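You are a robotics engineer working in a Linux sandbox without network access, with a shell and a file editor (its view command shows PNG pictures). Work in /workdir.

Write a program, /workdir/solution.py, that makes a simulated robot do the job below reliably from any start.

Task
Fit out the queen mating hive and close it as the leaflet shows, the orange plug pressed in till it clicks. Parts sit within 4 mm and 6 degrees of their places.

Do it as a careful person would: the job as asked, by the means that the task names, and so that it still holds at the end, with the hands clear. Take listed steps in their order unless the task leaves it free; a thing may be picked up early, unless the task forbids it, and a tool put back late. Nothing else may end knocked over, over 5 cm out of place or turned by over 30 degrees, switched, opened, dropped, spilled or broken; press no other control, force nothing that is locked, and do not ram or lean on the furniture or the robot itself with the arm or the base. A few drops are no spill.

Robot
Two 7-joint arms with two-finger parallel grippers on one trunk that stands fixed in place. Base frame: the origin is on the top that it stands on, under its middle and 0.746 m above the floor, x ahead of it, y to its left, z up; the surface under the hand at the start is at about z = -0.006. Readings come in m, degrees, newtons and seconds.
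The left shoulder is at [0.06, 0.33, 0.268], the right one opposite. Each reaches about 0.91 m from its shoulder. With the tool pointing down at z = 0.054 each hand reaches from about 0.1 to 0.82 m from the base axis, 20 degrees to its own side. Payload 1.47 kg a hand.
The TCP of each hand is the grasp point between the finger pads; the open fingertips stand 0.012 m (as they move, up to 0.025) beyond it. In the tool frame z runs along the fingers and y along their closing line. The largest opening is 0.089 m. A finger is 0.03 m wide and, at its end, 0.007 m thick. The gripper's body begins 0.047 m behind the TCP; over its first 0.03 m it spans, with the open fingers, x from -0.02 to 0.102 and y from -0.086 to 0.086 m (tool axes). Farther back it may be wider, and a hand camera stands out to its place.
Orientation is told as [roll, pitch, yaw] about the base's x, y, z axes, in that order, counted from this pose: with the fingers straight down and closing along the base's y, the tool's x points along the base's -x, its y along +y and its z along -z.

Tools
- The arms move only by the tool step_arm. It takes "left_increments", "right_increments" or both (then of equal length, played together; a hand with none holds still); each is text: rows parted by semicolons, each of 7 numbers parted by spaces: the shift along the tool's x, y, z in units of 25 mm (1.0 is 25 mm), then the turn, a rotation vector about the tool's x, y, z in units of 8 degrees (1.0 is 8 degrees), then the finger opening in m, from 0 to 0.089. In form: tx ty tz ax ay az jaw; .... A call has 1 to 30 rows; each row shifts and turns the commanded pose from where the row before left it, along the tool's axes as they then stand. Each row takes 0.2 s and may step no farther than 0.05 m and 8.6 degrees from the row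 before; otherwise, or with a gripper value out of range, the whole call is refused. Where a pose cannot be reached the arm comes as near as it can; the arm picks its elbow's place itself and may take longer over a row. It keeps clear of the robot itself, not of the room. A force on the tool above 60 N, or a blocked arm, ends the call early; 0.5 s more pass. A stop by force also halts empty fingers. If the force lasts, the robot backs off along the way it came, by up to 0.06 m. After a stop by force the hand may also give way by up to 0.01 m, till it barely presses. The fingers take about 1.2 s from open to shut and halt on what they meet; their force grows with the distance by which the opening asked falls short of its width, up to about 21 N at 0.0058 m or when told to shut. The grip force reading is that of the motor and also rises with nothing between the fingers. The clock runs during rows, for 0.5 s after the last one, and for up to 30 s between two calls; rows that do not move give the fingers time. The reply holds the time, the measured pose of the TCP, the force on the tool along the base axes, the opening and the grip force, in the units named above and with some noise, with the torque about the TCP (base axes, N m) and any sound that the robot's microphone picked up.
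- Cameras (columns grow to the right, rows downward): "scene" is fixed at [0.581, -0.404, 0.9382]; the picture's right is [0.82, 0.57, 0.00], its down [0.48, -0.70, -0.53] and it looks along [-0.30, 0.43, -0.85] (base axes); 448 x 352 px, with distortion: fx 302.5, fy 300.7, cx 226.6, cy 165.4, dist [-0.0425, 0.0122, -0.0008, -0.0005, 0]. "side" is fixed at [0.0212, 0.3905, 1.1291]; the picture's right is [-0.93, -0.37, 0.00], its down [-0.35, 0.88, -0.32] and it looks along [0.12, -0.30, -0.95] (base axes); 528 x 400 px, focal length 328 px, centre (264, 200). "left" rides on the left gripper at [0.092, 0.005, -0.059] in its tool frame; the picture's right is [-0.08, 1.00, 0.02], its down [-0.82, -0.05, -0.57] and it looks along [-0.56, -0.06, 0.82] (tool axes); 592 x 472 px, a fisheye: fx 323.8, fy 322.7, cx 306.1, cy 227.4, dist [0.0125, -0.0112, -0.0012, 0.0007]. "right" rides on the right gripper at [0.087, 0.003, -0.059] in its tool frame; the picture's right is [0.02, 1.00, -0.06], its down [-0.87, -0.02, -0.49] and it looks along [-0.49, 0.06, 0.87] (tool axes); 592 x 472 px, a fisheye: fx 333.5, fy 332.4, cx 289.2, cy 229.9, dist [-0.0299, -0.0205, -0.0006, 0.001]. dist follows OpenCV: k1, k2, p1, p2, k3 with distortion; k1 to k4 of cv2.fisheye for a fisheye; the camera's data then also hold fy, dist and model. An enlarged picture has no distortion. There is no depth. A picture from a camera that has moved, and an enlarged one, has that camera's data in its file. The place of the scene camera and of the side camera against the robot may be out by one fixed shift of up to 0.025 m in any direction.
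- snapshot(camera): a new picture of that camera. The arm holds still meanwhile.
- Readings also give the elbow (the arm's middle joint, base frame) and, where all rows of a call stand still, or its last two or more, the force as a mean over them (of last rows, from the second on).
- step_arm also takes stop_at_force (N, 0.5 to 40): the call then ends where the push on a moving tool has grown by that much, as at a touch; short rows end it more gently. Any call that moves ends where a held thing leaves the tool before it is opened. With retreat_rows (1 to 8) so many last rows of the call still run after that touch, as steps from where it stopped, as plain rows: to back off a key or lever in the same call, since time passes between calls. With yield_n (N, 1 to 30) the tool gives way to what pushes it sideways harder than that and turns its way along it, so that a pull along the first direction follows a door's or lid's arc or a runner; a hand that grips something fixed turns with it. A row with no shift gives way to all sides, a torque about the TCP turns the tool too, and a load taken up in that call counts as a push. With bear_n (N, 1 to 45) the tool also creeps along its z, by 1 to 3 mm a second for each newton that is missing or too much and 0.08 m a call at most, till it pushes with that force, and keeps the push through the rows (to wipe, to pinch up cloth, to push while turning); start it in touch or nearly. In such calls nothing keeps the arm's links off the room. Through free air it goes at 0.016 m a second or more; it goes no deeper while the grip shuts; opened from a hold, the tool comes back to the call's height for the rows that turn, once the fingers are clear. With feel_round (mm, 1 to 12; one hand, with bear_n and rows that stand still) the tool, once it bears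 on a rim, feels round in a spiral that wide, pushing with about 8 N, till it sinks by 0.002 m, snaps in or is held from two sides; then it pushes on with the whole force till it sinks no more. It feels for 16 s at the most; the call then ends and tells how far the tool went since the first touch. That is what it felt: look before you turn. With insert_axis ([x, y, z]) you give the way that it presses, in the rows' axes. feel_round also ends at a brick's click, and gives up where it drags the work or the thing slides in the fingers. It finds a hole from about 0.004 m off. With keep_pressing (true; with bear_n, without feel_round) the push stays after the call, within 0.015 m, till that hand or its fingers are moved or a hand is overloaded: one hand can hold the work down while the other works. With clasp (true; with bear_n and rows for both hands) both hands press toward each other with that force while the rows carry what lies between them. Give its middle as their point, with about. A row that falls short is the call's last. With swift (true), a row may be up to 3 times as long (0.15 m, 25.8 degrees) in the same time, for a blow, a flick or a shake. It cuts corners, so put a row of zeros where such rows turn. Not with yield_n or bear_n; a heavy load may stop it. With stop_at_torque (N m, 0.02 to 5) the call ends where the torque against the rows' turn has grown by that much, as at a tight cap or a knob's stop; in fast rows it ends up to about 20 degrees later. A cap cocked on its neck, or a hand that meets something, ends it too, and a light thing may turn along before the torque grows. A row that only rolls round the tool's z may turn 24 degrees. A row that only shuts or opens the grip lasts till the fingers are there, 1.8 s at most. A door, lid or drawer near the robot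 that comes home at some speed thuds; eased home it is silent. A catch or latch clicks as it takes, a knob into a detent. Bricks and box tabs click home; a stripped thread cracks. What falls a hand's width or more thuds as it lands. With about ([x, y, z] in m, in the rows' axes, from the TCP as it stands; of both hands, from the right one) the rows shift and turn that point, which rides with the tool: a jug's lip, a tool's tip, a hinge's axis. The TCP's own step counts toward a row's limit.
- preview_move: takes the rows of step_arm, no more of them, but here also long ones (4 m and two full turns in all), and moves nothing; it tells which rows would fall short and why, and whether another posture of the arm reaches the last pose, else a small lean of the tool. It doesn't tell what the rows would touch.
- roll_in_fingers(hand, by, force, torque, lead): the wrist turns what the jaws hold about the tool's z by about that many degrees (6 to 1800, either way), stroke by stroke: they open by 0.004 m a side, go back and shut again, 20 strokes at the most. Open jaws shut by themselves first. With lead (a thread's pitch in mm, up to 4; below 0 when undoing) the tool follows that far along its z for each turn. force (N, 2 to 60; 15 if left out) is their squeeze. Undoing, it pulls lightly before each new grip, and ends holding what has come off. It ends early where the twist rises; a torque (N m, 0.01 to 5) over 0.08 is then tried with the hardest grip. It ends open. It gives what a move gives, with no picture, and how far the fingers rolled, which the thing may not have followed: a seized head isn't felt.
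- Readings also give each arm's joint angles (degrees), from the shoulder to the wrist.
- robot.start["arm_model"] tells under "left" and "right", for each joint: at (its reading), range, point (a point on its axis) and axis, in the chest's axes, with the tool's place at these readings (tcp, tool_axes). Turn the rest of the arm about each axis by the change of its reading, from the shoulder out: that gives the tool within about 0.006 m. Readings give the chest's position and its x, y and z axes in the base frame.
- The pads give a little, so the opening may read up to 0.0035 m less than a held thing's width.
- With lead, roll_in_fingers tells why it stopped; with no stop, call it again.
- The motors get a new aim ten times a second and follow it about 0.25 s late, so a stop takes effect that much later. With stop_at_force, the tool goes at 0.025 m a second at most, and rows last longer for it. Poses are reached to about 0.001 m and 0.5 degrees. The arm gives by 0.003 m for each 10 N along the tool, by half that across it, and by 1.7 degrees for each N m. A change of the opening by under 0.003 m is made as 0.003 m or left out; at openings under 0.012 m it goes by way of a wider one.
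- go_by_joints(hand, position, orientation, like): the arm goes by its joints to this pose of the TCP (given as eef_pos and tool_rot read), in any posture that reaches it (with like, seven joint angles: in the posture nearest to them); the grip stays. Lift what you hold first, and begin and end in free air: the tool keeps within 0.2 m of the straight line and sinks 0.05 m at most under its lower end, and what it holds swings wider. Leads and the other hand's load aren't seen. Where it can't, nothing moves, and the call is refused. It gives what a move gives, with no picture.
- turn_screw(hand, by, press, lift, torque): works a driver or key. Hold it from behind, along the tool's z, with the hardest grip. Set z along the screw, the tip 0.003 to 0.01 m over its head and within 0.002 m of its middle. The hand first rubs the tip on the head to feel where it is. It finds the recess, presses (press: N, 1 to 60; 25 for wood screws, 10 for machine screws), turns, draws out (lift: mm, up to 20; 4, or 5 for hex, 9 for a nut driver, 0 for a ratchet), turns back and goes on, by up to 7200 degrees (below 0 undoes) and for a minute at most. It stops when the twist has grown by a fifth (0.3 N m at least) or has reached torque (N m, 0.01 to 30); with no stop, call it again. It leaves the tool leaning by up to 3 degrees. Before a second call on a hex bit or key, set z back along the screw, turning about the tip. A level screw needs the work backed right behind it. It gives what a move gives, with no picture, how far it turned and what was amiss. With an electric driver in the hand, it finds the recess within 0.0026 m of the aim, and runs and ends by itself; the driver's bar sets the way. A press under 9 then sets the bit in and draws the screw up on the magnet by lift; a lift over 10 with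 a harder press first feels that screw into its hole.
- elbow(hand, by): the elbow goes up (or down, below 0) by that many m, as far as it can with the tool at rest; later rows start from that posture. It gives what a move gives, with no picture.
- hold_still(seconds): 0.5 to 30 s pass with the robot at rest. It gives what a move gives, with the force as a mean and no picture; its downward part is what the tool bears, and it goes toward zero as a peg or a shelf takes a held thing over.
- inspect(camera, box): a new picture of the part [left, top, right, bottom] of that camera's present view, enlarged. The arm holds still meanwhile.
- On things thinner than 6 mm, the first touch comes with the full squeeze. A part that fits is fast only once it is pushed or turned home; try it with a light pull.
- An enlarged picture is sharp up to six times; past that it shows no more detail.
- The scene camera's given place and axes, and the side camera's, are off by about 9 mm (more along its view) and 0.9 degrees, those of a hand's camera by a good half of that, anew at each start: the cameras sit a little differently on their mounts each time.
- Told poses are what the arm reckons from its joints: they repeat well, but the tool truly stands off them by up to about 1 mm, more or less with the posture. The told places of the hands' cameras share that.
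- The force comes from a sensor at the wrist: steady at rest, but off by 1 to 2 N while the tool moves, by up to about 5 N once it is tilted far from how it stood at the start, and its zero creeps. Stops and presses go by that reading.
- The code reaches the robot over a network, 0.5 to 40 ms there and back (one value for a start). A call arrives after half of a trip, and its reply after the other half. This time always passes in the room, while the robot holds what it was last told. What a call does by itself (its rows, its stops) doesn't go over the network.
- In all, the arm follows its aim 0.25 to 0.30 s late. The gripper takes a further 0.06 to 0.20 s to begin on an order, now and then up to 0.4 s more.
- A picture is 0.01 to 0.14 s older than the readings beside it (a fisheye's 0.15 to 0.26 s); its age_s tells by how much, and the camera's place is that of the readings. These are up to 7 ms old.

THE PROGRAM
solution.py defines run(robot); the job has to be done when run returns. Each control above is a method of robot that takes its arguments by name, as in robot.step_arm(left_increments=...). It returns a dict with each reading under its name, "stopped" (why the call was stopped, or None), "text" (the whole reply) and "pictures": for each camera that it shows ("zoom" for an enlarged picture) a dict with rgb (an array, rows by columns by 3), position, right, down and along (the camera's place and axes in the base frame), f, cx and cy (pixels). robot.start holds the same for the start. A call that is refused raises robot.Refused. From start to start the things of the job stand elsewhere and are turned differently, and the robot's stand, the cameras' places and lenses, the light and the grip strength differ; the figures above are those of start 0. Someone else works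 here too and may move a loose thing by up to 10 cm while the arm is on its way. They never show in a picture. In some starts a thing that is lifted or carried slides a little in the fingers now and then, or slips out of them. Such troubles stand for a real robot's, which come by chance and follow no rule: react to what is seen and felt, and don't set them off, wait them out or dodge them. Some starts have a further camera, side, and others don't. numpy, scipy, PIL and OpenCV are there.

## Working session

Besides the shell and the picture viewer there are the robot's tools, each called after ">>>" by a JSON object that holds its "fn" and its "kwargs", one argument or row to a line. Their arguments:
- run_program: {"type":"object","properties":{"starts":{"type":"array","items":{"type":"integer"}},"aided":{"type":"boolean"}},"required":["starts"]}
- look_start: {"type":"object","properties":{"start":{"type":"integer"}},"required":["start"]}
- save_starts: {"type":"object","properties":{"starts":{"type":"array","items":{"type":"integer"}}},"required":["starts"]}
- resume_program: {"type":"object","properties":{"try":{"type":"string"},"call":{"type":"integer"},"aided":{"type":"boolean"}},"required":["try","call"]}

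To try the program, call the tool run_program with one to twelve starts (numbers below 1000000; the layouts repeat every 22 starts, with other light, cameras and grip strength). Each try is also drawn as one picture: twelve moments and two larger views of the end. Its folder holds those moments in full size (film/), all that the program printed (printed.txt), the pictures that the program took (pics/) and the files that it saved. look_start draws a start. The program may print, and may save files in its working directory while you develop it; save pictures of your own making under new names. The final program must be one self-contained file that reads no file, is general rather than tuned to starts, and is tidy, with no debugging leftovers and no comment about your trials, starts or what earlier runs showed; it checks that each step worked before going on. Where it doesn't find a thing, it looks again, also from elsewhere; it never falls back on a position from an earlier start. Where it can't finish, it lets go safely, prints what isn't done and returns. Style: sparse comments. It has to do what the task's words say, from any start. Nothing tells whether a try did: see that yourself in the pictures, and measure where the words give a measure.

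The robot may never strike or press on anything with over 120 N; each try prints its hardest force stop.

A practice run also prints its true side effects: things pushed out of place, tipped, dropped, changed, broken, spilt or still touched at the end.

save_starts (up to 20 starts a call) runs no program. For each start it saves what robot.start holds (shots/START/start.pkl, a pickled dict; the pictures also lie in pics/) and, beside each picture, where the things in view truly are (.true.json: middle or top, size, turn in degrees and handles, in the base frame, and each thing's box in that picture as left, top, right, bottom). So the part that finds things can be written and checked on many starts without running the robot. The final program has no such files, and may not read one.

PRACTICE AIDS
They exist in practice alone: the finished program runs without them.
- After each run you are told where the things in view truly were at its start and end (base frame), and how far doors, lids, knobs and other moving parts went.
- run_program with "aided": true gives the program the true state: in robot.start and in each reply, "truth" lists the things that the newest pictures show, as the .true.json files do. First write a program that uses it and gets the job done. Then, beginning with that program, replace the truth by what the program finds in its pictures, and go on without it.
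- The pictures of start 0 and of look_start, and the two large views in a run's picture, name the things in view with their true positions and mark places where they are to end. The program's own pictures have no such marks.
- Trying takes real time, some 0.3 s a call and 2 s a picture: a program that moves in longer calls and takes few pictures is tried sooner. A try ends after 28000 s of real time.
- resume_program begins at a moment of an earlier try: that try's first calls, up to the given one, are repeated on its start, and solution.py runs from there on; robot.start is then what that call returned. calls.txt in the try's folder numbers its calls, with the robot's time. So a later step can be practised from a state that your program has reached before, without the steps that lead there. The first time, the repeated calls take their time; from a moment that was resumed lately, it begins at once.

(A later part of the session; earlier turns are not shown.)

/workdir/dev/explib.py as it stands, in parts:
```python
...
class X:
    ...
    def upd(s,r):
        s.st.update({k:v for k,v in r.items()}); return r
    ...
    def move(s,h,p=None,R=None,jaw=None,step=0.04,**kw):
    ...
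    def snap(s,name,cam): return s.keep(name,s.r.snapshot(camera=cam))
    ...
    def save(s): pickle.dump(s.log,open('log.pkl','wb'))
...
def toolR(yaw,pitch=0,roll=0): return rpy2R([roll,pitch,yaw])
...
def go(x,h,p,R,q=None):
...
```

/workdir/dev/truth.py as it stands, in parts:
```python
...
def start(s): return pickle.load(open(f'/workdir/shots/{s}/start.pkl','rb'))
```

```bash
cd /workdir; for s in 0 19; do cat runs/011_start$s/printed.txt | cut -c10-170; done; for s in 5 3 16 1; do grep wire runs/011_start$s/printed.txt; echo; done
```

```text
t [ 0.443 -0.173  0.206] [ 24.  -9.  -1. 131.  -0.  59.  38.] dq 2.2 e [-0.3  0.  -0. ] 0.2 t 4.2 None []
 0 0 [ 443.6 -173.1  109.3] [0.2, 0.3, 164.2] [0.8, 1.2, 0.2] [-0.02, -0.08, 0.13] 0.0099 21.0 11.6 None
 0 0 [ 443.6 -173.1  109.3] [0.1, 0.3, 164.2] [0.9, 1.3, 0.2] [0.01, 0.0, 0.2] 0.0099 21.4 12.4 None
'wire ', [0.443, -0.173, 0.055], -106.0, 0), ('frame', [0.417, -0.265, 0.042], -106.0, 0)]
 0.0312 0;0 0 [ 443.6 -173.1  109.3] [0.1, 0.3, 164.1] [0.2, 0.2, 0.1] [-0.12, -0.26, 0.13] 0.0099 21.1 16.4 None
 0.0531 0;0 0 [ 443.8 -173.2  109.3] [0.1, 0.3, 163.6] [0.5, 0.1, 0.6] [-0.01, 0.12, 0.38] 0.0099 21.0 20.3 None
 0.0000 0;0 0 [ 443.8 -173.1  109.3] [0.1, 0.3, 163.5] [0.7, 0.0, 0.1] [-0.11, -0.26, 0.17] 0.0099 21.2 24.3 None
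 0.0406 0;0 0 [ 443.7 -173.1  109.3] [0.1, 0.3, 163.5] [0.6, 0.1, 0.0] [-0.12, -0.27, 0.14] 0.0099 21.3 28.2 None
 0.0500 0;0 0 [ 443.9 -173.2  109.2] [0.2, 0.3, 162.9] [0.5, 0.1, -0.1] [-0.11, -0.25, 0.21] 0.0099 20.7 32.2 None
 0.0281 0;0 0 [ 443.9 -173.2  109.2] [0.2, 0.3, 162.9] [0.6, -0.1, 0.1] [-0.11, -0.27, 0.2] 0.0099 21.0 36.1 None
 0.0312 0;0 0 [ 444.  -173.2  109.2] [0.2, 0.3, 162.4] [0.9, -0.4, 0.2] [-0.11, -0.18, 0.19] 0.0099 20.6 40.1 None
 0.0344 0;0 0 [ 444.  -173.2  109.2] [0.2, 0.4, 162.3] [0.7, -0.3, 0.7] [0.03, 0.21, 0.34] 0.0099 21.1 44.1 None
 0.0000 0;0 0 [ 444.  -173.2  109.2] [0.2, 0.4, 162.3] [0.6, -0.1, 0.8] [0.02, 0.24, 0.31] 0.0099 21.4 48.0 None
 0.0000 0;0 0 [ 444.  -173.2  109.2] [0.2, 0.4, 162.3] [0.2, 0.1, 0.7] [0.01, 0.14, 0.33] 0.0099 21.1 52.0 None
'wire ', [0.443, -0.173, 0.055], -108.0, 0), ('frame', [0.416, -0.265, 0.042], -107.0, 0)]
 0.0531 0;0 0 [ 444.1 -173.3  109.2] [0.2, 0.4, 161.8] [0.9, -0.4, 0.3] [-0.09, -0.21, 0.2] 0.0099 20.7 56.0 None
 0.0938 0;0 0 [ 444.2 -173.4  109.1] [0.2, 0.4, 161.3] [0.7, -0.2, 0.2] [-0.09, -0.23, 0.2] 0.0099 21.3 59.9 None
 0.0938 0;0 0 [ 444.3 -173.3  109.1] [0.2, 0.4, 160.5] [0.8, 0.0, 0.8] [0.08, 0.26, 0.36] 0.0099 20.5 63.9 None
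 0.0438 0;0 0 [ 443.5 -173.5  109.2] [0.2, 0.4, 159.9] [0.3, -0.1, 0.2] [-0.11, -0.27, 0.17] 0.0099 21.3 67.8 None
 0.1031 0;0 0 [ 443.6 -173.6  109.2] [0.2, 0.4, 159.4] [1.1, -0.7, 0.1] [-0.07, -0.2, 0.18] 0.0099 20.6 71.8 None
 0.1000 0;0 0 [ 443.9 -173.6  109.2] [-0.1, 0.2, 158.2] [0.8, 0.3, 0.7] [0.0, 0.03, 0.38] 0.0099 21.0 75.8 None
 0.0375 0;0 0 [ 443.8 -173.6  109.2] [-0.1, 0.1, 158.2] [0.6, 0.1, 0.4] [-0.13, -0.32, 0.17] 0.0099 20.8 79.7 None
 0.1031 0;0 0 [ 443.9 -173.7  109.2] [-0.1, 0.2, 157.1] [-0.1, 0.1, 0.6] [-0.03, 0.04, 0.31] 0.0099 21.1 83.7 None
 0.0594 0;0 0 [ 443.6 -173.2  109.2] [-0.1, 0.2, 156.5] [-0.1, 0.0, 0.4] [-0.02, 0.04, 0.34] 0.0099 20.9 87.6 None
 0.0500 0;0 0 [ 443.7 -173.3  109.2] [-0.1, 0.2, 156.5] [0.9, -0.3, -0.2] [-0.14, -0.2, 0.13] 0.0099 21.2 91.6 None
'wire ', [0.443, -0.173, 0.055], -113.0, 0), ('frame', [0.407, -0.261, 0.042], -112.0, 0)]
 0.1781 0;0 0 [ 443.8 -173.3  109.2] [0.0, 0.2, 154.8] [0.9, -0.7, -0.2] [-0.11, -0.21, 0.16] 0.0099 21.0 95.6 None
 0.1687 0;0 0 [ 443.7 -173.2  109.2] [0.0, 0.2, 153.6] [-1.3, 0.1, 0.1] [0.0, -0.07, 0.21] 0.0099 21.2 99.5 None
 0.1531 0;0 0 [ 443.9 -173.3  109.2] [0.0, 0.2, 152.5] [-0.1, -0.5, 0.0] [-0.04, -0.13, 0.3] 0.0099 20.7 103.5 None
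 0.1250 0;0 0 [ 443.9 -173.2  109.2] [0.0, 0.2, 151.4] [-0.3, 0.6, 0.2] [0.0, -0.04, 0.28] 0.0099 21.3 107.4 None
 0.1312 0;0 0 [ 444.  -173.3  109.2] [0.0, 0.3, 150.3] [0.0, -0.5, 0.4] [0.03, 0.01, 0.33] 0.0099 20.6 111.4 None
 0.1156 0;0 0 [ 444.  -173.2  109.2] [0.0, 0.3, 149.3] [-0.5, 0.5, 0.3] [0.06, 0.06, 0.35] 0.0099 20.2 115.3 None
 0.1094 0;0 0 [ 444.2 -173.3  109.2] [0.0, 0.3, 148.7] [-0.3, -0.3, 0.0] [-0.15, -0.35, 0.22] 0.0099 20.6 119.3 None
 0.1500 0;0 0 [ 443.9 -173.6  109.1] [0.0, 0.3, 147.4] [-0.3, 0.0, 0.1] [-0.03, -0.15, 0.19] 0.0099 20.9 123.3 None
 0.1594 0;0 0 [ 443.9 -173.6  109.1] [0.1, 0.3, 146.2] [-0.6, 0.0, 0.1] [-0.08, -0.16, 0.3] 0.0099 20.9 127.2 None
 0.1250 0;0 0 [ 444.  -173.7  109.1] [0.1, 0.4, 145.1] [0.7, -0.9, 0.2] [-0.08, -0.16, 0.17] 0.0099 20.5 131.2 None
'wire ', [0.444, -0.173, 0.055], -125.0, 0), ('frame', [0.391, -0.253, 0.042], -124.0, 0)]
 0.1875 0;0 0 [ 443.4 -172.7  109. ] [0.1, 0.4, 143.4] [-0.3, -0.2, 0.8] [0.14, 0.19, 0.27] 0.0099 20.4 135.2 None
 0.1875 0;0 0 [ 443.4 -172.6  109. ] [0.1, 0.4, 142.3] [-0.4, -0.1, 0.4] [0.06, 0.03, 0.4] 0.0099 21.3 139.1 None
 0.1875 0;0 0 [ 443.5 -172.7  109. ] [0.1, 0.5, 140.7] [-0.5, -0.1, 0.0] [-0.09, -0.23, 0.16] 0.0099 20.7 143.1 None
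 0.1875 0;0 0 [ 443.5 -172.6  109. ] [0.0, 0.4, 139.0] [-0.9, -0.5, 0.0] [-0.07, -0.13, 0.22] 0.0099 20.6 147.1 None
 0.1875 0;0 0 [ 443.6 -172.5  109. ] [0.0, 0.4, 137.8] [-0.1, 0.4, 0.0] [-0.01, -0.05, 0.34] 0.0099 20.6 151.0 None
 0.1875 0;0 0 [ 443.6 -172.5  109. ] [0.1, 0.5, 136.0] [-0.8, -0.2, 0.1] [-0.1, -0.19, 0.14] 0.0099 20.6 155.0 None
 0.1875 0;0 0 [ 443.5 -172.9  109. ] [0.0, 0.3, 134.5] [0.0, -0.5, 0.0] [0.01, -0.05, 0.34] 0.0099 21.7 158.9 None
 0.1875 0;0 0 [ 443.5 -173.   109. ] [0.0, 0.4, 132.8] [-0.6, 0.3, 0.3] [0.14, 0.13, 0.31] 0.0099 20.5 162.9 None
 0.1875 0;0 0 [ 443.5 -172.9  109. ] [0.0, 0.4, 131.7] [-0.3, 0.3, -0.2] [-0.12, -0.13, 0.16] 0.0099 20.5 166.8 None
 0.1875 0;0 0 [ 443.5 -173.   109. ] [0.0, 0.4, 130.1] [-0.1, -0.2, -0.1] [-0.13, -0.17, 0.15] 0.0099 20.6 170.8 None
'wire ', [0.444, -0.173, 0.055], -140.0, 0), ('frame', [0.372, -0.236, 0.042], -139.0, 0)]
 0.1875 0;0 0 [ 443.5 -173.   109. ] [0.0, 0.5, 128.5] [-0.7, -0.1, 0.2] [0.03, 0.01, 0.26] 0.0099 20.3 174.8 None
 0.1875 0;0 0 [ 443.6 -172.9  109. ] [0.0, 0.5, 126.9] [0.2, 0.1, 0.1] [0.07, 0.01, 0.29] 0.0099 20.8 178.7 None
 0.1875 0;0 0 [ 443.7 -172.9  109. ] [0.0, 0.4, 125.8] [-0.1, -0.5, -0.2] [0.04, -0.01, 0.37] 0.0099 20.8 182.7 None
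 0.1875 0;0 0 [ 443.7 -172.9  109. ] [0.0, 0.4, 124.1] [-0.3, 0.0, -0.3] [-0.06, -0.09, 0.21] 0.0099 21.0 186.7 None
 0.1875 0;0 0 [ 443.8 -172.9  109. ] [0.0, 0.5, 122.3] [0.1, 0.6, -0.1] [-0.2, -0.19, 0.14] 0.0099 20.7 190.6 None
'wire ', [0.444, -0.173, 0.055], -148.0, 0), ('frame', [0.364, -0.225, 0.042], -147.0, 0)]
t [ 0.441 -0.084  0.217] [ 37.  -2.  -4. 121.  -0.  61.  39.] dq 11.4 e [0.4 0.3 0.7] 0.2 t 4.3 None []
 0 0 [441.2 -83.8 119.2] [0.0, 0.2, 174.2] [-0.3, 0.1, 0.0] [0.01, -0.02, 0.05] 0.0108 28.2 11.7 None
 0 0 [441.2 -83.8 119.2] [0.0, 0.2, 174.2] [-0.2, 0.2, 0.0] [0.01, 0.01, 0.05] 0.0108 27.7 12.5 None
'wire ', [0.441, -0.084, 0.063], -96.0, 0), ('frame', [0.432, -0.177, 0.048], -96.0, 0)]
 0.0781 0;0 0 [441.2 -83.8 119.2] [0.0, 0.2, 173.7] [0.1, -0.4, 0.2] [0.01, 0.0, 0.3] 0.0108 27.9 16.5 None
 0.0000 0;0 0 [441.3 -83.8 119.2] [0.0, 0.2, 173.6] [0.1, -0.2, 0.2] [-0.01, -0.02, 0.23] 0.0108 28.2 20.5 None
 0.0219 0;0 0 [441.3 -83.8 119.2] [0.0, 0.2, 173.5] [0.2, -0.1, 0.0] [0.0, -0.13, 0.06] 0.0108 28.3 24.5 None
 0.0750 0;0 0 [441.3 -83.7 119.2] [0.0, 0.2, 172.9] [0.2, 0.0, 0.0] [0.0, -0.05, 0.24] 0.0108 27.8 28.5 None
 0.0187 0;0 0 [441.3 -83.7 119.1] [0.0, 0.2, 172.8] [0.1, 0.0, 0.1] [0.01, -0.04, 0.16] 0.0108 27.9 32.4 None
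 0.0437 0;0 0 [441.3 -83.7 119.1] [0.0, 0.2, 172.5] [-0.2, -0.4, 0.2] [0.01, 0.0, 0.27] 0.0108 27.7 36.4 None
 0.0094 0;0 0 [441.3 -83.7 119.1] [0.0, 0.2, 172.3] [-0.2, -0.4, 0.5] [0.05, 0.13, 0.2] 0.0108 27.7 40.4 None
 0.0312 0;0 0 [441.4 -83.7 119.1] [0.0, 0.2, 172.0] [-0.3, -0.1, -0.1] [0.0, -0.06, 0.09] 0.0108 27.8 44.4 None
 0.0656 0;0 0 [441.4 -83.7 119.1] [0.0, 0.2, 171.6] [-0.2, -0.1, 0.2] [-0.01, -0.01, 0.13] 0.0108 28.3 48.3 None
 0.0531 0;0 0 [441.4 -83.7 119.1] [0.0, 0.2, 171.1] [-0.3, -0.1, 0.0] [0.0, -0.06, 0.09] 0.0108 27.8 52.3 None
'wire ', [0.441, -0.084, 0.062], -99.0, 0), ('frame', [0.431, -0.177, 0.048], -96.0, 0)]
 0.1281 0;0 0 [441.5 -83.6 119.1] [0.0, 0.3, 169.8] [0.0, -0.1, 0.0] [0.01, -0.04, 0.04] 0.0108 28.1 56.3 None
 0.1438 0;0 0 [441.  -83.9 119.1] [0.0, 0.3, 168.6] [-0.5, -0.2, 0.3] [0.04, 0.04, 0.01] 0.0108 28.0 60.3 None
 0.1531 0;0 0 [441.1 -83.8 119.1] [0.0, 0.3, 167.4] [-0.2, -0.2, 0.0] [0.04, -0.02, 0.0] 0.0108 28.0 64.3 None
 0.1562 0;0 0 [441.3 -83.5 119.4] [-0.2, 0.5, 166.4] [0.6, 1.4, 0.4] [0.16, -0.31, 0.14] 0.0108 28.0 68.2 None
 0.1125 0;0 0 [441.6 -84.5 119.1] [0.2, 0.4, 165.4] [0.8, 0.2, -0.1] [-0.16, -0.05, 0.17] 0.0108 28.2 72.2 None
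 0.1031 0;0 0 [441.8 -84.8 119.2] [-0.1, 0.3, 164.8] [1.0, -0.8, 0.2] [-0.08, -0.04, 0.25] 0.0108 27.9 76.2 None
 0.0781 0;0 0 [441.6 -84.  119.3] [0.0, 0.2, 164.1] [0.6, -1.2, 0.1] [-0.06, 0.02, 0.21] 0.0108 28.1 80.2 None
 0.0906 0;0 0 [441.3 -83.9 119.2] [0.0, 0.1, 163.5] [0.2, 0.1, -0.1] [0.05, -0.06, 0.25] 0.0108 28.1 84.2 None
 0.0781 0;0 0 [441.4 -84.1 119.2] [0.1, 0.1, 162.9] [0.4, -1.2, 0.1] [0.03, 0.02, 0.24] 0.0108 27.8 88.1 None
 0.0813 0;0 0 [440.9 -84.3 119.3] [0.1, 0.0, 162.2] [0.2, -0.4, -0.2] [0.03, -0.21, 0.16] 0.0108 27.9 92.1 None
'wire ', [0.44, -0.085, 0.062], -107.0, 1), ('frame', [0.458, -0.176, 0.048], -79.0, 0)]
 0.1687 0;0 0 [440.9 -84.3 119.3] [0.0, 0.0, 161.0] [0.6, -0.2, 0.0] [-0.01, 0.22, 0.27] 0.0108 27.7 96.1 None
 0.1344 0;0 0 [440.9 -84.4 119.3] [0.0, 0.0, 159.8] [-0.2, -1.3, -0.1] [0.0, 0.06, 0.15] 0.0108 27.6 100.1 None
 0.1719 0;0 0 [440.9 -84.6 119.3] [0.0, -0.1, 158.4] [0.4, -0.5, -0.2] [0.06, -0.01, 0.25] 0.0108 27.9 104.0 None
 0.1406 0;0 0 [440.7 -84.8 119.1] [-0.1, 0.1, 157.3] [-0.5, -2.0, 0.0] [-0.01, 0.15, 0.2] 0.0108 28.0 108.0 None
 0.1562 0;0 0 [440.8 -83.9 119.1] [-0.1, -0.1, 156.2] [-0.2, 0.0, 0.0] [0.09, 0.05, 0.28] 0.0108 27.4 112.0 None
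 0.1312 0;0 0 [440.7 -84.8 119.2] [-0.1, -0.1, 154.9] [0.3, -0.6, -0.2] [0.02, 0.03, 0.26] 0.0108 27.9 116.0 None
 0.1375 0;0 0 [440.7 -84.7 119.1] [-0.1, -0.1, 153.8] [0.0, -0.2, -0.3] [0.05, 0.0, 0.19] 0.0108 27.7 120.0 None
 0.1594 0;0 0 [441.2 -84.2 118.9] [-0.2, -0.1, 152.5] [0.1, -0.9, -0.5] [0.06, 0.06, 0.14] 0.0108 28.5 123.9 None
 0.1750 0;0 0 [441.2 -84.1 118.9] [-0.2, -0.1, 151.4] [-0.1, -0.1, 0.0] [0.04, 0.01, 0.22] 0.0108 28.2 127.9 None
 0.1500 0;0 0 [441.3 -84.2 118.9] [-0.2, -0.2, 150.3] [0.3, -0.7, -0.1] [0.03, 0.0, 0.23] 0.0108 28.4 131.9 None
'wire ', [0.44, -0.084, 0.062], -119.0, 0), ('frame', [0.44, -0.176, 0.048], -90.0, 0)]
 0.1875 0;0 0 [441.3 -84.  118.9] [-0.2, -0.2, 148.6] [-0.2, 0.2, -0.3] [0.06, -0.04, 0.28] 0.0108 28.4 135.9 None
 0.1875 0;0 0 [441.2 -83.9 118.8] [0.1, 0.0, 146.8] [-0.7, -0.5, -0.3] [0.1, 0.06, 0.13] 0.0108 28.0 139.9 None
 0.1875 0;0 0 [441.4 -84.1 118.8] [-0.1, 0.1, 145.5] [0.5, -0.4, -0.5] [0.02, -0.01, 0.29] 0.0108 28.0 143.8 None
 0.1875 0;0 0 [441.2 -84.1 118.7] [0.0, 0.0, 143.8] [-1.2, -0.3, -0.5] [0.02, 0.01, 0.17] 0.0108 27.6 147.8 None
 0.1875 0;0 0 [441.4 -84.1 118.8] [0.0, 0.0, 142.7] [1.3, -0.4, -0.2] [0.03, -0.05, 0.22] 0.0108 27.8 151.8 None
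 0.1875 0;0 0 [441.2 -84.1 118.7] [0.0, -0.1, 140.8] [-1.0, 0.0, -0.3] [0.04, 0.0, 0.18] 0.0108 27.8 155.8 None
 0.1875 0;0 0 [441.4 -84.2 118.8] [-0.1, 0.0, 139.8] [1.2, -0.8, 0.0] [0.01, -0.05, 0.24] 0.0108 27.7 159.7 None
 0.1875 0;0 0 [441.3 -84.  118.8] [-0.1, -0.1, 138.1] [-0.5, 0.3, -0.2] [0.03, -0.02, 0.25] 0.0108 27.6 163.7 None
 0.1875 0;0 0 [441.5 -84.2 118.7] [0.0, 0.0, 136.5] [0.4, -1.6, -0.4] [0.0, -0.06, 0.23] 0.0108 27.8 167.7 None
 0.1875 0;0 0 [440.7 -84.1 118.8] [-0.1, 0.0, 135.3] [-0.6, 0.0, -0.3] [0.02, -0.06, 0.28] 0.0108 27.7 171.7 None
'wire ', [0.44, -0.083, 0.062], -134.0, 0), ('frame', [0.416, -0.173, 0.048], -105.0, 0)]
 0.1875 0;0 0 [440.7 -84.2 118.8] [-0.1, 0.0, 133.6] [-0.1, -0.8, -0.3] [0.02, -0.05, 0.27] 0.0108 27.8 175.7 None
 0.1875 0;0 0 [440.7 -84.1 118.8] [-0.1, 0.0, 131.9] [-0.3, -0.1, -0.2] [0.05, -0.05, 0.25] 0.0108 28.2 179.7 None
 0.1875 0;0 0 [440.8 -84.1 118.8] [-0.1, 0.0, 130.8] [-0.2, -0.7, -0.5] [0.03, -0.05, 0.33] 0.0108 27.8 183.6 None
 0.1875 0;0 0 [440.9 -84.  118.8] [-0.1, 0.1, 129.0] [0.0, -0.2, -0.6] [0.0, -0.06, 0.26] 0.0108 28.2 187.6 None
 0.1875 0;0 0 [441.  -84.  118.8] [-0.2, 0.1, 127.4] [-0.1, -0.4, -0.4] [0.01, -0.05, 0.28] 0.0108 27.7 191.6 None
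'wire ', [0.441, -0.083, 0.062], -142.0, 0), ('frame', [0.405, -0.168, 0.048], -113.0, 0)]
       [('wire ', [0.356, -0.126, 0.062], -88.0, 0), ('frame', [0.359, -0.223, 0.051], -88.0, 0)]
       [('wire ', [0.356, -0.126, 0.062], -89.0, 0), ('frame', [0.357, -0.223, 0.051], -89.0, 0)]
       [('wire ', [0.356, -0.126, 0.062], -98.0, 0), ('frame', [0.343, -0.222, 0.051], -98.0, 0)]
       [('wire ', [0.356, -0.126, 0.062], -111.0, 0), ('frame', [0.321, -0.216, 0.051], -111.0, 0)]
       [('wire ', [0.356, -0.126, 0.061], -126.0, 0), ('frame', [0.299, -0.205, 0.051], -126.0, 0)]
       [('wire ', [0.356, -0.126, 0.061], -134.0, 0), ('frame', [0.289, -0.197, 0.051], -133.0, 0)]

       [('wire ', [0.334, -0.5, 0.054], -81.0, 0), ('frame', [0.349, -0.594, 0.038], -81.0, 0)]
       [('wire ', [0.334, -0.501, 0.054], -87.0, 0), ('frame', [0.342, -0.596, 0.038], -85.0, 0)]
       [('wire ', [0.334, -0.5, 0.054], -97.0, 0), ('frame', [0.368, -0.59, 0.038], -69.0, 0)]
       [('wire ', [0.335, -0.5, 0.054], -111.0, 0), ('frame', [0.346, -0.595, 0.038], -83.0, 0)]
       [('wire ', [0.334, -0.501, 0.054], -126.0, 0), ('frame', [0.322, -0.595, 0.038], -97.0, 0)]
       [('wire ', [0.335, -0.501, 0.054], -134.0, 0), ('frame', [0.311, -0.592, 0.038], -105.0, 0)]

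       [('wire ', [0.468, -0.16, 0.063], -81.0, 0), ('frame', [0.482, -0.253, 0.049], -81.0, 0)]
       [('wire ', [0.469, -0.161, 0.063], -86.0, 0), ('frame', [0.477, -0.254, 0.049], -85.0, 0)]
       [('wire ', [0.469, -0.161, 0.063], -95.0, 1), ('frame', [0.505, -0.247, 0.049], -67.0, 0)]
       [('wire ', [0.468, -0.16, 0.063], -103.0, 1), ('frame', [0.494, -0.25, 0.049], -74.0, 0)]
       [('wire ', [0.468, -0.16, 0.064], -118.0, 1), ('frame', [0.471, -0.253, 0.049], -88.0, 0)]
       [('wire ', [0.469, -0.159, 0.064], -125.0, 1), ('frame', [0.46, -0.252, 0.049], -96.0, 0)]

       [('wire ', [0.389, -0.329, 0.059], -92.0, 0), ('frame', [0.385, -0.425, 0.045], -92.0, 0)]
       [('wire ', [0.389, -0.329, 0.059], -96.0, 0), ('frame', [0.38, -0.424, 0.045], -95.0, 0)]
       [('wire ', [0.389, -0.329, 0.059], -107.0, 0), ('frame', [0.363, -0.421, 0.045], -106.0, 0)]
       [('wire ', [0.39, -0.329, 0.059], -122.0, 0), ('frame', [0.341, -0.412, 0.045], -121.0, 0)]
       [('wire ', [0.389, -0.329, 0.059], -137.0, 0), ('frame', [0.321, -0.396, 0.045], -136.0, 0)]
       [('wire ', [0.39, -0.329, 0.059], -144.0, 0), ('frame', [0.313, -0.387, 0.045], -143.0, 0)]
```

```bash
cd /workdir
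cat dev/explib.py > solution.py; cat >> solution.py <<'E'
def run(robot):
    import time,sys,io
    out=open('out.txt','w')
    np.set_printoptions(suppress=True,linewidth=200)
    x=X(robot); x.yaw={}
    T=robot.start['truth']; g=lambda n:[t for t in T if n in t['name']]
    def raw(h,rows,**kw):
        return x.upd(robot.step_arm(**{h+'_increments':rows},**kw))
    def tr():
        r=x.snap('a','right'); st=[t for t in r['truth'] if 'stand' in t['name']][0]
        print('      ',st['centre'],st['yaw'],[(t['name'][:1],(t['yaw']-st['yaw']+90)%180-90,t['tilt']) for t in r['truth'] if 'excl' in t['name'] or 'comb' in t['name']],file=out)
    st=g('stand')[0]; e=g('exclu')[0]; a=np.radians(st['yaw']); ax=np.array([np.cos(a),np.sin(a),0]); ay=np.cross([0,0,1],ax)
    if ay[0]>0: ay=-ay
    pe=np.array(e['centre'][:2]+[st['foot_top_z'][1]]); pb=np.array(st['centre'][:2]+[st['foot_top_z'][1]])-ax*st['size'][0]/2
    R=Rot.from_rotvec(np.cross([0,0,1],ax)*np.radians(-14)).as_matrix()@toolR(np.degrees(np.arctan2(ay[1],ay[0]))); h='right'
    tip=(pe+ax*0.005+pb)/2+ay*(e['size'][1]/2+0.008)+[0,0,-0.002]+ax*0.002
    x.move(h,jaw=0.060)
    go(x,h,tip-R[:,2]*0.13,R)
    x.move(h,tip-R[:,2]*0.021,R,stop_at_force=5)
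    r=raw(h,'0 0 0 0 0 0 0'); tr(); G=[r[h+'_finger_gap']]
    for i in range(12):
        r=x.upd(robot.hold_still(seconds=3)); G.append(r[h+'_finger_gap'])
        if G[-1]<G[0]-0.018: break
    print(np.round(np.array(G)*1000,1),r[h+'_contact_force'],r[h+'_grip_force'],file=out)
    tr()
    x.move(h,jaw=0.060); x.move(h,tip-R[:,2]*0.13,R)
    for i in range(3): tr(); robot.hold_still(seconds=15)
    tr()
    x.save(); out.close()
E
```

```text
(no output)
```

>>> {"fn": "run_program", "kwargs": {
  "starts": [0,1,5,6,11,13,14,17],
  "aided": true
}}

```text
start 0: the program ran to its end; ended at 109 s after 27 calls; force stops 0; side effects: none; picture: runs/012_start0/film.png
truly, at the start (base frame, m): blue hive box middle [0.348, 0.046, 0.057], turned -175.0 degrees; comb frame middle [0.43, -0.218, 0.058], turned 74.0 degrees; comb frame middle [0.417, -0.265, 0.058], turned 74.0 degrees; comb frame middle [0.404, -0.313, 0.058], turned 74.0 degrees; comb frame middle [0.39, -0.361, 0.058], turned -93.0 degrees; wire queen excluder middle [0.443, -0.173, 0.055], turned -106.0 degrees; white syrup feeder middle [0.021, -0.202, 0.046], turned 87.0 degrees; cork float middle [0.234, -0.27, 0.043], turned 162.0 degrees; cork float middle [0.091, 0.03, 0.043], turned 145.0 degrees; crown board middle [0.204, 0.497, 0.009], turned 151.0 degrees; narrow feeder lid middle [0.301, 0.321, 0.009], turned 116.0 degrees; hive roof middle [0.518, 0.447, 0.036], turned -120.0 degrees; orange queen cell plug middle [0.394, 0.194, 0.003], turned -93.0 degrees; plug block middle [0.285, 0.185, 0.012], turned -98.0 degrees; frame stand middle [0.417, -0.264, 0.042], turned -106.0 degrees; leaflet middle [0.665, -0.087, 0.131], turned -91.0 degrees
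truly, at the end (base frame, m): blue hive box middle [0.348, 0.046, 0.057], turned -175.0 degrees; comb frame middle [0.43, -0.223, 0.058], turned 75.0 degrees; comb frame middle [0.417, -0.27, 0.058], turned 75.0 degrees; comb frame middle [0.404, -0.318, 0.058], turned 75.0 degrees; comb frame middle [0.39, -0.366, 0.058], turned -93.0 degrees; wire queen excluder middle [0.44, -0.185, 0.061], turned -107.0 degrees; white syrup feeder middle [0.021, -0.202, 0.046], turned 87.0 degrees; cork float middle [0.234, -0.27, 0.043], turned 162.0 degrees; cork float middle [0.091, 0.03, 0.043], turned 145.0 degrees; crown board middle [0.204, 0.497, 0.009], turned 151.0 degrees; narrow feeder lid middle [0.301, 0.321, 0.009], turned 116.0 degrees; hive roof middle [0.518, 0.447, 0.036], turned -120.0 degrees; orange queen cell plug middle [0.394, 0.194, 0.003], turned -93.0 degrees; frame stand middle [0.417, -0.269, 0.042], turned -105.0 degrees; plug block middle [0.285, 0.185, 0.012], turned -98.0 degrees; leaflet middle [0.665, -0.087, 0.131], turned -91.0 degrees
  go right [ 0.385 -0.105  0.215] [ 42.  -4.  -3. 123.  -8.  74.  58.] dq 3.1 e [ 0.2 -0.2  0.4] 0.2 t 4.6 None []

start 1: the program ran to its end; ended at 108 s after 27 calls; force stops 0; side effects: none; picture: runs/012_start1/film.png
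truly, at the start (base frame, m): blue hive box middle [0.346, -0.07, 0.059], turned -2.0 degrees; comb frame middle [0.387, -0.376, 0.062], turned 87.0 degrees; comb frame middle [0.385, -0.426, 0.062], turned -105.0 degrees; comb frame middle [0.384, -0.476, 0.062], turned 88.0 degrees; comb frame middle [0.382, -0.525, 0.062], turned -101.0 degrees; wire queen excluder middle [0.389, -0.329, 0.059], turned -92.0 degrees; white syrup feeder middle [0.546, -0.232, 0.048], turned 173.0 degrees; cork float middle [0.305, -0.218, 0.044], turned 66.0 degrees; cork float middle [0.182, -0.185, 0.044], turned -35.0 degrees; crown board middle [0.354, 0.4, 0.009], turned 109.0 degrees; narrow feeder lid middle [0.285, 0.21, 0.009], turned 0.0 degrees; hive roof middle [0.482, 0.173, 0.037], turned 179.0 degrees; orange queen cell plug middle [0.543, -0.092, 0.002], turned 20.0 degrees; plug block middle [0.29, 0.078, 0.014], turned -72.0 degrees; frame stand middle [0.385, -0.425, 0.045], turned -92.0 degrees; leaflet middle [0.712, -0.119, 0.124], turned -95.0 degrees
truly, at the end (base frame, m): blue hive box middle [0.346, -0.07, 0.059], turned -2.0 degrees; comb frame middle [0.388, -0.389, 0.063], turned 88.0 degrees; comb frame middle [0.388, -0.436, 0.062], turned -104.0 degrees; comb frame middle [0.387, -0.485, 0.062], turned 89.0 degrees; comb frame middle [0.386, -0.535, 0.062], turned -100.0 degrees; wire queen excluder middle [0.388, -0.347, 0.068], turned -95.0 degrees; white syrup feeder middle [0.546, -0.232, 0.048], turned 173.0 degrees; cork float middle [0.305, -0.218, 0.044], turned 66.0 degrees; cork float middle [0.182, -0.185, 0.044], turned -35.0 degrees; crown board middle [0.354, 0.4, 0.009], turned 109.0 degrees; narrow feeder lid middle [0.285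, 0.21, 0.009], turned 0.0 degrees; hive roof middle [0.482, 0.173, 0.037], turned 179.0 degrees; orange queen cell plug middle [0.543, -0.092, 0.002], turned 20.0 degrees; frame stand middle [0.388, -0.435, 0.045], turned -91.0 degrees; plug block middle [0.29, 0.078, 0.014], turned -72.0 degrees; leaflet middle [0.712, -0.119, 0.124], turned -95.0 degrees
  go right [ 0.313 -0.278  0.22 ] [ 21. -39.   2. 152. -12.  73.  28.] dq 1.2 e [-0.  -0.1  0.2] 0.1 t 4.0 None []

start 5: the program ran to its end; ended at 108 s after 27 calls; force stops 0; side effects: none; picture: runs/012_start5/film.png
truly, at the start (base frame, m): blue hive box middle [0.433, 0.032, 0.064], turned -178.0 degrees; comb frame middle [0.357, -0.174, 0.065], turned 92.0 degrees; comb frame middle [0.359, -0.224, 0.065], turned 92.0 degrees; comb frame middle [0.361, -0.275, 0.065], turned 92.0 degrees; comb frame middle [0.362, -0.325, 0.065], turned 92.0 degrees; wire queen excluder middle [0.356, -0.126, 0.062], turned -88.0 degrees; white syrup feeder middle [0.139, 0.111, 0.053], turned -4.0 degrees; cork float middle [0.244, -0.007, 0.049], turned -135.0 degrees; cork float middle [0.169, -0.38, 0.049], turned 109.0 degrees; crown board middle [0.212, 0.518, 0.015], turned -127.0 degrees; narrow feeder lid middle [0.345, 0.357, 0.015], turned -96.0 degrees; hive roof middle [0.521, 0.345, 0.042], turned -93.0 degrees; orange queen cell plug middle [0.385, 0.262, 0.011], turned -152.0 degrees; frame stand middle [0.359, -0.223, 0.051], turned -88.0 degrees; plug block middle [0.3, 0.257, 0.018], turned -90.0 degrees; leaflet middle [0.738, 0.067, 0.142], turned -96.0 degrees
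truly, at the end (base frame, m): blue hive box middle [0.433, 0.032, 0.064], turned -178.0 degrees; comb frame middle [0.358, -0.18, 0.064], turned 92.0 degrees; comb frame middle [0.36, -0.231, 0.064], turned 92.0 degrees; comb frame middle [0.362, -0.281, 0.064], turned 92.0 degrees; comb frame middle [0.365, -0.331, 0.064], turned 92.0 degrees; wire queen excluder middle [0.356, -0.14, 0.063], turned -89.0 degrees; white syrup feeder middle [0.139, 0.111, 0.053], turned -4.0 degrees; cork float middle [0.244, -0.007, 0.049], turned -135.0 degrees; cork float middle [0.169, -0.38, 0.049], turned 109.0 degrees; crown board middle [0.212, 0.518, 0.015], turned -127.0 degrees; narrow feeder lid middle [0.345, 0.357, 0.015], turned -96.0 degrees; hive roof middle [0.521, 0.345, 0.042], turned -93.0 degrees; orange queen cell plug middle [0.385, 0.262, 0.011], turned -152.0 degrees; frame stand middle [0.36, -0.23, 0.051], turned -88.0 degrees; plug block middle [0.3, 0.257, 0.018], turned -90.0 degrees
  go right [ 0.279 -0.08   0.227] [ 54. -18.   1. 134.  -9.  75.  56.] dq 2.6 e [-0.3  0.3  0.2] 0.2 t 4.4 None []

start 6: the program ran to its end; ended at 107 s after 27 calls; force stops 0; side effects: none; picture: runs/012_start6/film.png
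truly, at the start (base frame, m): blue hive box middle [0.354, -0.139, 0.06], turned 1.0 degrees; comb frame middle [0.387, -0.388, 0.057], turned 88.0 degrees; comb frame middle [0.385, -0.435, 0.057], turned 88.0 degrees; comb frame middle [0.383, -0.483, 0.057], turned 88.0 degrees; comb frame middle [0.381, -0.53, 0.057], turned 91.0 degrees; wire queen excluder middle [0.388, -0.343, 0.057], turned -92.0 degrees; white syrup feeder middle [0.529, -0.369, 0.049], turned 12.0 degrees; cork float middle [0.262, -0.378, 0.045], turned 24.0 degrees; cork float middle [0.121, -0.542, 0.045], turned 54.0 degrees; crown board middle [0.279, 0.275, 0.01], turned -86.0 degrees; narrow feeder lid middle [0.304, 0.088, 0.01], turned 8.0 degrees; hive roof middle [0.473, 0.181, 0.037], turned -98.0 degrees; orange queen cell plug middle [0.164, 0.209, 0.006], turned 97.0 degrees; plug block middle [0.229, 0.033, 0.015], turned -88.0 degrees; frame stand middle [0.385, -0.434, 0.043], turned -92.0 degrees
truly, at the end (base frame, m): blue hive box middle [0.354, -0.139, 0.06], turned 1.0 degrees; comb frame middle [0.387, -0.396, 0.057], turned 88.0 degrees; comb frame middle [0.385, -0.443, 0.057], turned 88.0 degrees; comb frame middle [0.384, -0.491, 0.057], turned 88.0 degrees; comb frame middle [0.382, -0.538, 0.057], turned 91.0 degrees; wire queen excluder middle [0.388, -0.359, 0.06], turned -94.0 degrees; white syrup feeder middle [0.529, -0.369, 0.049], turned 12.0 degrees; cork float middle [0.262, -0.378, 0.045], turned 24.0 degrees; cork float middle [0.121, -0.542, 0.045], turned 54.0 degrees; crown board middle [0.279, 0.275, 0.01], turned -86.0 degrees; narrow feeder lid middle [0.304, 0.088, 0.01], turned 8.0 degrees; hive roof middle [0.473, 0.181, 0.037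], turned -98.0 degrees; orange queen cell plug middle [0.164, 0.209, 0.006], turned 97.0 degrees; frame stand middle [0.386, -0.442, 0.043], turned -92.0 degrees; plug block middle [0.229, 0.033, 0.015], turned -88.0 degrees; leaflet middle [0.689, -0.134, 0.128], turned -93.0 degrees
  go right [ 0.312 -0.293  0.216] [ 17. -40.   2. 153. -12.  73.  25.] dq 1.8 e [ 0.  -0.2  0.3] 0.1 t 3.9 None []

start 11: the program ran to its end; ended at 108 s after 27 calls; force stops 0; side effects: none; picture: runs/012_start11/film.png
truly, at the start (base frame, m): blue hive box middle [0.367, 0.168, 0.057], turned -85.0 degrees; comb frame middle [0.477, -0.098, 0.058], turned 89.0 degrees; comb frame middle [0.477, -0.145, 0.058], turned 89.0 degrees; comb frame middle [0.476, -0.193, 0.058], turned 89.0 degrees; comb frame middle [0.475, -0.24, 0.058], turned 89.0 degrees; wire queen excluder middle [0.478, -0.053, 0.055], turned -91.0 degrees; white syrup feeder middle [0.276, -0.126, 0.046], turned -43.0 degrees; cork float middle [0.163, 0.049, 0.043], turned -171.0 degrees; cork float middle [0.348, -0.282, 0.043], turned 79.0 degrees; crown board middle [0.08, 0.594, 0.009], turned 101.0 degrees; narrow feeder lid middle [0.164, 0.181, 0.009], turned -67.0 degrees; hive roof middle [0.526, 0.538, 0.036], turned -159.0 degrees; orange queen cell plug middle [0.197, 0.476, 0.003], turned 139.0 degrees; frame stand middle [0.477, -0.144, 0.046], turned -91.0 degrees; leaflet middle [0.685, 0.161, 0.134], turned -86.0 degrees; plug block middle [0.225, 0.336, 0.014], turned -88.0 degrees
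truly, at the end (base frame, m): blue hive box middle [0.367, 0.168, 0.057], turned -85.0 degrees; comb frame middle [0.478, -0.103, 0.058], turned 90.0 degrees; comb frame middle [0.477, -0.15, 0.058], turned 90.0 degrees; comb frame middle [0.477, -0.198, 0.058], turned 90.0 degrees; comb frame middle [0.477, -0.245, 0.058], turned 90.0 degrees; wire queen excluder middle [0.478, -0.065, 0.057], turned -90.0 degrees; white syrup feeder middle [0.276, -0.126, 0.046], turned -43.0 degrees; cork float middle [0.163, 0.049, 0.043], turned -171.0 degrees; cork float middle [0.348, -0.282, 0.043], turned 79.0 degrees; crown board middle [0.08, 0.594, 0.009], turned 101.0 degrees; narrow feeder lid middle [0.164, 0.181, 0.009], turned -67.0 degrees; hive roof middle [0.526, 0.538, 0.036], turned -159.0 degrees; orange queen cell plug middle [0.197, 0.476, 0.003], turned 139.0 degrees; frame stand middle [0.477, -0.149, 0.046], turned -90.0 degrees; leaflet middle [0.685, 0.161, 0.134], turned -86.0 degrees; plug block middle [0.225, 0.336, 0.014], turned -88.0 degrees
  go right [ 0.405 -0.004  0.221] [ 47.   9.   1. 105. -10.  76.  52.] dq 0.2 e [-0.1 -0.3  0.1] 0.2 t 4.3 None ['head pan, tilt: [22.6, 61.2]']

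start 13: the program ran to its end; ended at 109 s after 27 calls; force stops 0; side effects: none; picture: runs/012_start13/film.png
truly, at the start (base frame, m): blue hive box middle [0.349, 0.11, 0.057], turned -1.0 degrees; comb frame middle [0.371, -0.16, 0.055], turned 90.0 degrees; comb frame middle [0.365, -0.21, 0.055], turned -97.0 degrees; comb frame middle [0.361, -0.25, 0.055], turned 83.0 degrees; comb frame middle [0.357, -0.292, 0.055], turned 79.0 degrees; wire queen excluder middle [0.376, -0.112, 0.055], turned -96.0 degrees; white syrup feeder middle [0.086, -0.198, 0.046], turned -147.0 degrees; cork float middle [0.163, 0.087, 0.042], turned 84.0 degrees; cork float middle [0.218, -0.081, 0.042], turned 84.0 degrees; crown board middle [0.239, 0.46, 0.007], turned -91.0 degrees; narrow feeder lid middle [0.519, 0.146, 0.007], turned -1.0 degrees; hive roof middle [0.491, 0.415, 0.035], turned -95.0 degrees; orange queen cell plug middle [0.343, 0.273, 0.0], turned -84.0 degrees; frame stand middle [0.365, -0.209, 0.04], turned -96.0 degrees; plug block middle [0.269, 0.324, 0.01], turned -89.0 degrees; leaflet middle [0.708, 0.114, 0.131], turned -95.0 degrees
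truly, at the end (base frame, m): blue hive box middle [0.349, 0.11, 0.057], turned -1.0 degrees; comb frame middle [0.371, -0.173, 0.058], turned 91.0 degrees; comb frame middle [0.366, -0.218, 0.055], turned -96.0 degrees; comb frame middle [0.362, -0.257, 0.055], turned 84.0 degrees; comb frame middle [0.359, -0.3, 0.055], turned 80.0 degrees; wire queen excluder middle [0.374, -0.129, 0.061], turned -99.0 degrees; white syrup feeder middle [0.086, -0.198, 0.046], turned -147.0 degrees; cork float middle [0.163, 0.087, 0.042], turned 84.0 degrees; cork float middle [0.218, -0.081, 0.042], turned 84.0 degrees; crown board middle [0.239, 0.46, 0.007], turned -91.0 degrees; narrow feeder lid middle [0.519, 0.146, 0.007], turned -1.0 degrees; hive roof middle [0.491, 0.415, 0.035], turned -95.0 degrees; orange queen cell plug middle [0.343, 0.273, 0.0], turned -84.0 degrees; frame stand middle [0.366, -0.217, 0.04], turned -95.0 degrees; plug block middle [0.269, 0.324, 0.01], turned -89.0 degrees; leaflet middle [0.708, 0.114, 0.131], turned -95.0 degrees
  go right [ 0.302 -0.056  0.214] [ 54.  -9.  -1. 128.  -8.  74.  62.] dq 0.8 e [ 0.5  0.1 -0.1] 0.2 t 5.0 None []

start 14: the program ran to its end; ended at 108 s after 27 calls; force stops 0; side effects: none; picture: runs/012_start14/film.png
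truly, at the start (base frame, m): blue hive box middle [0.399, -0.268, 0.064], turned -18.0 degrees; comb frame middle [0.541, 0.103, 0.068], turned -87.0 degrees; comb frame middle [0.539, 0.139, 0.068], turned -87.0 degrees; comb frame middle [0.536, 0.205, 0.068], turned -87.0 degrees; comb frame middle [0.534, 0.255, 0.068], turned -87.0 degrees; wire queen excluder middle [0.544, 0.056, 0.065], turned -87.0 degrees; white syrup feeder middle [0.109, -0.578, 0.053], turned -99.0 degrees; cork float middle [0.135, -0.487, 0.049], turned -107.0 degrees; cork float middle [0.203, -0.486, 0.049], turned 16.0 degrees; crown board middle [0.212, 0.223, 0.015], turned 55.0 degrees; narrow feeder lid middle [0.386, -0.082, 0.015], turned -104.0 degrees; hive roof middle [0.355, -0.566, 0.042], turned -100.0 degrees; orange queen cell plug middle [0.531, -0.101, 0.008], turned -89.0 degrees; plug block middle [0.268, -0.036, 0.018], turned -112.0 degrees; frame stand middle [0.539, 0.153, 0.051], turned 93.0 degrees
truly, at the end (base frame, m): blue hive box middle [0.399, -0.268, 0.064], turned -18.0 degrees; comb frame middle [0.543, 0.111, 0.068], turned -88.0 degrees; comb frame middle [0.541, 0.147, 0.068], turned -88.0 degrees; comb frame middle [0.539, 0.213, 0.068], turned -88.0 degrees; comb frame middle [0.537, 0.263, 0.068], turned -88.0 degrees; wire queen excluder middle [0.544, 0.07, 0.07], turned -83.0 degrees; white syrup feeder middle [0.109, -0.578, 0.053], turned -99.0 degrees; cork float middle [0.135, -0.487, 0.049], turned -107.0 degrees; cork float middle [0.203, -0.486, 0.049], turned 16.0 degrees; crown board middle [0.212, 0.223, 0.015], turned 55.0 degrees; narrow feeder lid middle [0.386, -0.082, 0.015], turned -104.0 degrees; hive roof middle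 [0.355, -0.566, 0.042], turned -100.0 degrees; orange queen cell plug middle [0.531, -0.101, 0.008], turned -89.0 degrees; frame stand middle [0.541, 0.161, 0.051], turned 92.0 degrees; plug block middle [0.268, -0.036, 0.018], turned -112.0 degrees
  go right [0.47  0.003 0.226] [ 35.   6.  -0. 113.  15.  55.  24.] dq 5.6 e [ 0.1 -0.4 -0. ] 0.2 t 3.4 None []

start 17: the program ran to its end; ended at 88 s after 21 calls; force stops 0; side effects: none; picture: runs/012_start17/film.png
truly, at the start (base frame, m): blue hive box middle [0.458, 0.092, 0.061], turned 91.0 degrees; comb frame middle [0.444, -0.226, 0.063], turned 96.0 degrees; comb frame middle [0.449, -0.275, 0.063], turned 96.0 degrees; comb frame middle [0.454, -0.323, 0.063], turned 96.0 degrees; comb frame middle [0.459, -0.372, 0.063], turned 96.0 degrees; wire queen excluder middle [0.439, -0.18, 0.06], turned -84.0 degrees; white syrup feeder middle [0.229, -0.434, 0.05], turned 18.0 degrees; cork float middle [0.163, -0.17, 0.046], turned 177.0 degrees; cork float middle [0.407, -0.468, 0.046], turned -179.0 degrees; crown board middle [0.204, 0.407, 0.011], turned -96.0 degrees; narrow feeder lid middle [0.261, 0.09, 0.011], turned 93.0 degrees; hive roof middle [0.422, 0.424, 0.039], turned -91.0 degrees; orange queen cell plug middle [0.279, 0.205, 0.007], turned 69.0 degrees; frame stand middle [0.449, -0.274, 0.047], turned -84.0 degrees; plug block middle [0.173, 0.19, 0.017], turned -63.0 degrees; leaflet middle [0.704, 0.06, 0.133], turned -84.0 degrees
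truly, at the end (base frame, m): blue hive box middle [0.458, 0.092, 0.061], turned 91.0 degrees; comb frame middle [0.449, -0.241, 0.064], turned 98.0 degrees; comb frame middle [0.456, -0.288, 0.063], turned 98.0 degrees; comb frame middle [0.463, -0.337, 0.063], turned 98.0 degrees; comb frame middle [0.47, -0.385, 0.063], turned 98.0 degrees; wire queen excluder middle [0.443, -0.197, 0.064], turned -110.0 degrees; white syrup feeder middle [0.229, -0.434, 0.05], turned 18.0 degrees; cork float middle [0.163, -0.17, 0.046], turned 177.0 degrees; cork float middle [0.407, -0.468, 0.046], turned -179.0 degrees; crown board middle [0.204, 0.407, 0.011], turned -96.0 degrees; narrow feeder lid middle [0.261, 0.09, 0.011], turned 93.0 degrees; hive roof middle [0.422, 0.424, 0.039], turned -91.0 degrees; orange queen cell plug middle [0.279, 0.205, 0.007], turned 69.0 degrees; frame stand middle [0.456, -0.287, 0.047], turned -82.0 degrees; plug block middle [0.173, 0.19, 0.017], turned -63.0 degrees; leaflet middle [0.704, 0.06, 0.133], turned -84.0 degrees
  go right [ 0.357 -0.141  0.222] [ 39. -16.   1. 134. -12.  71.  38.] dq 0.1 e [ 0.2 -0.2 -0.3] 0.1 t 4.4 None ['head pan, tilt: [0.7, 59.5]']
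```

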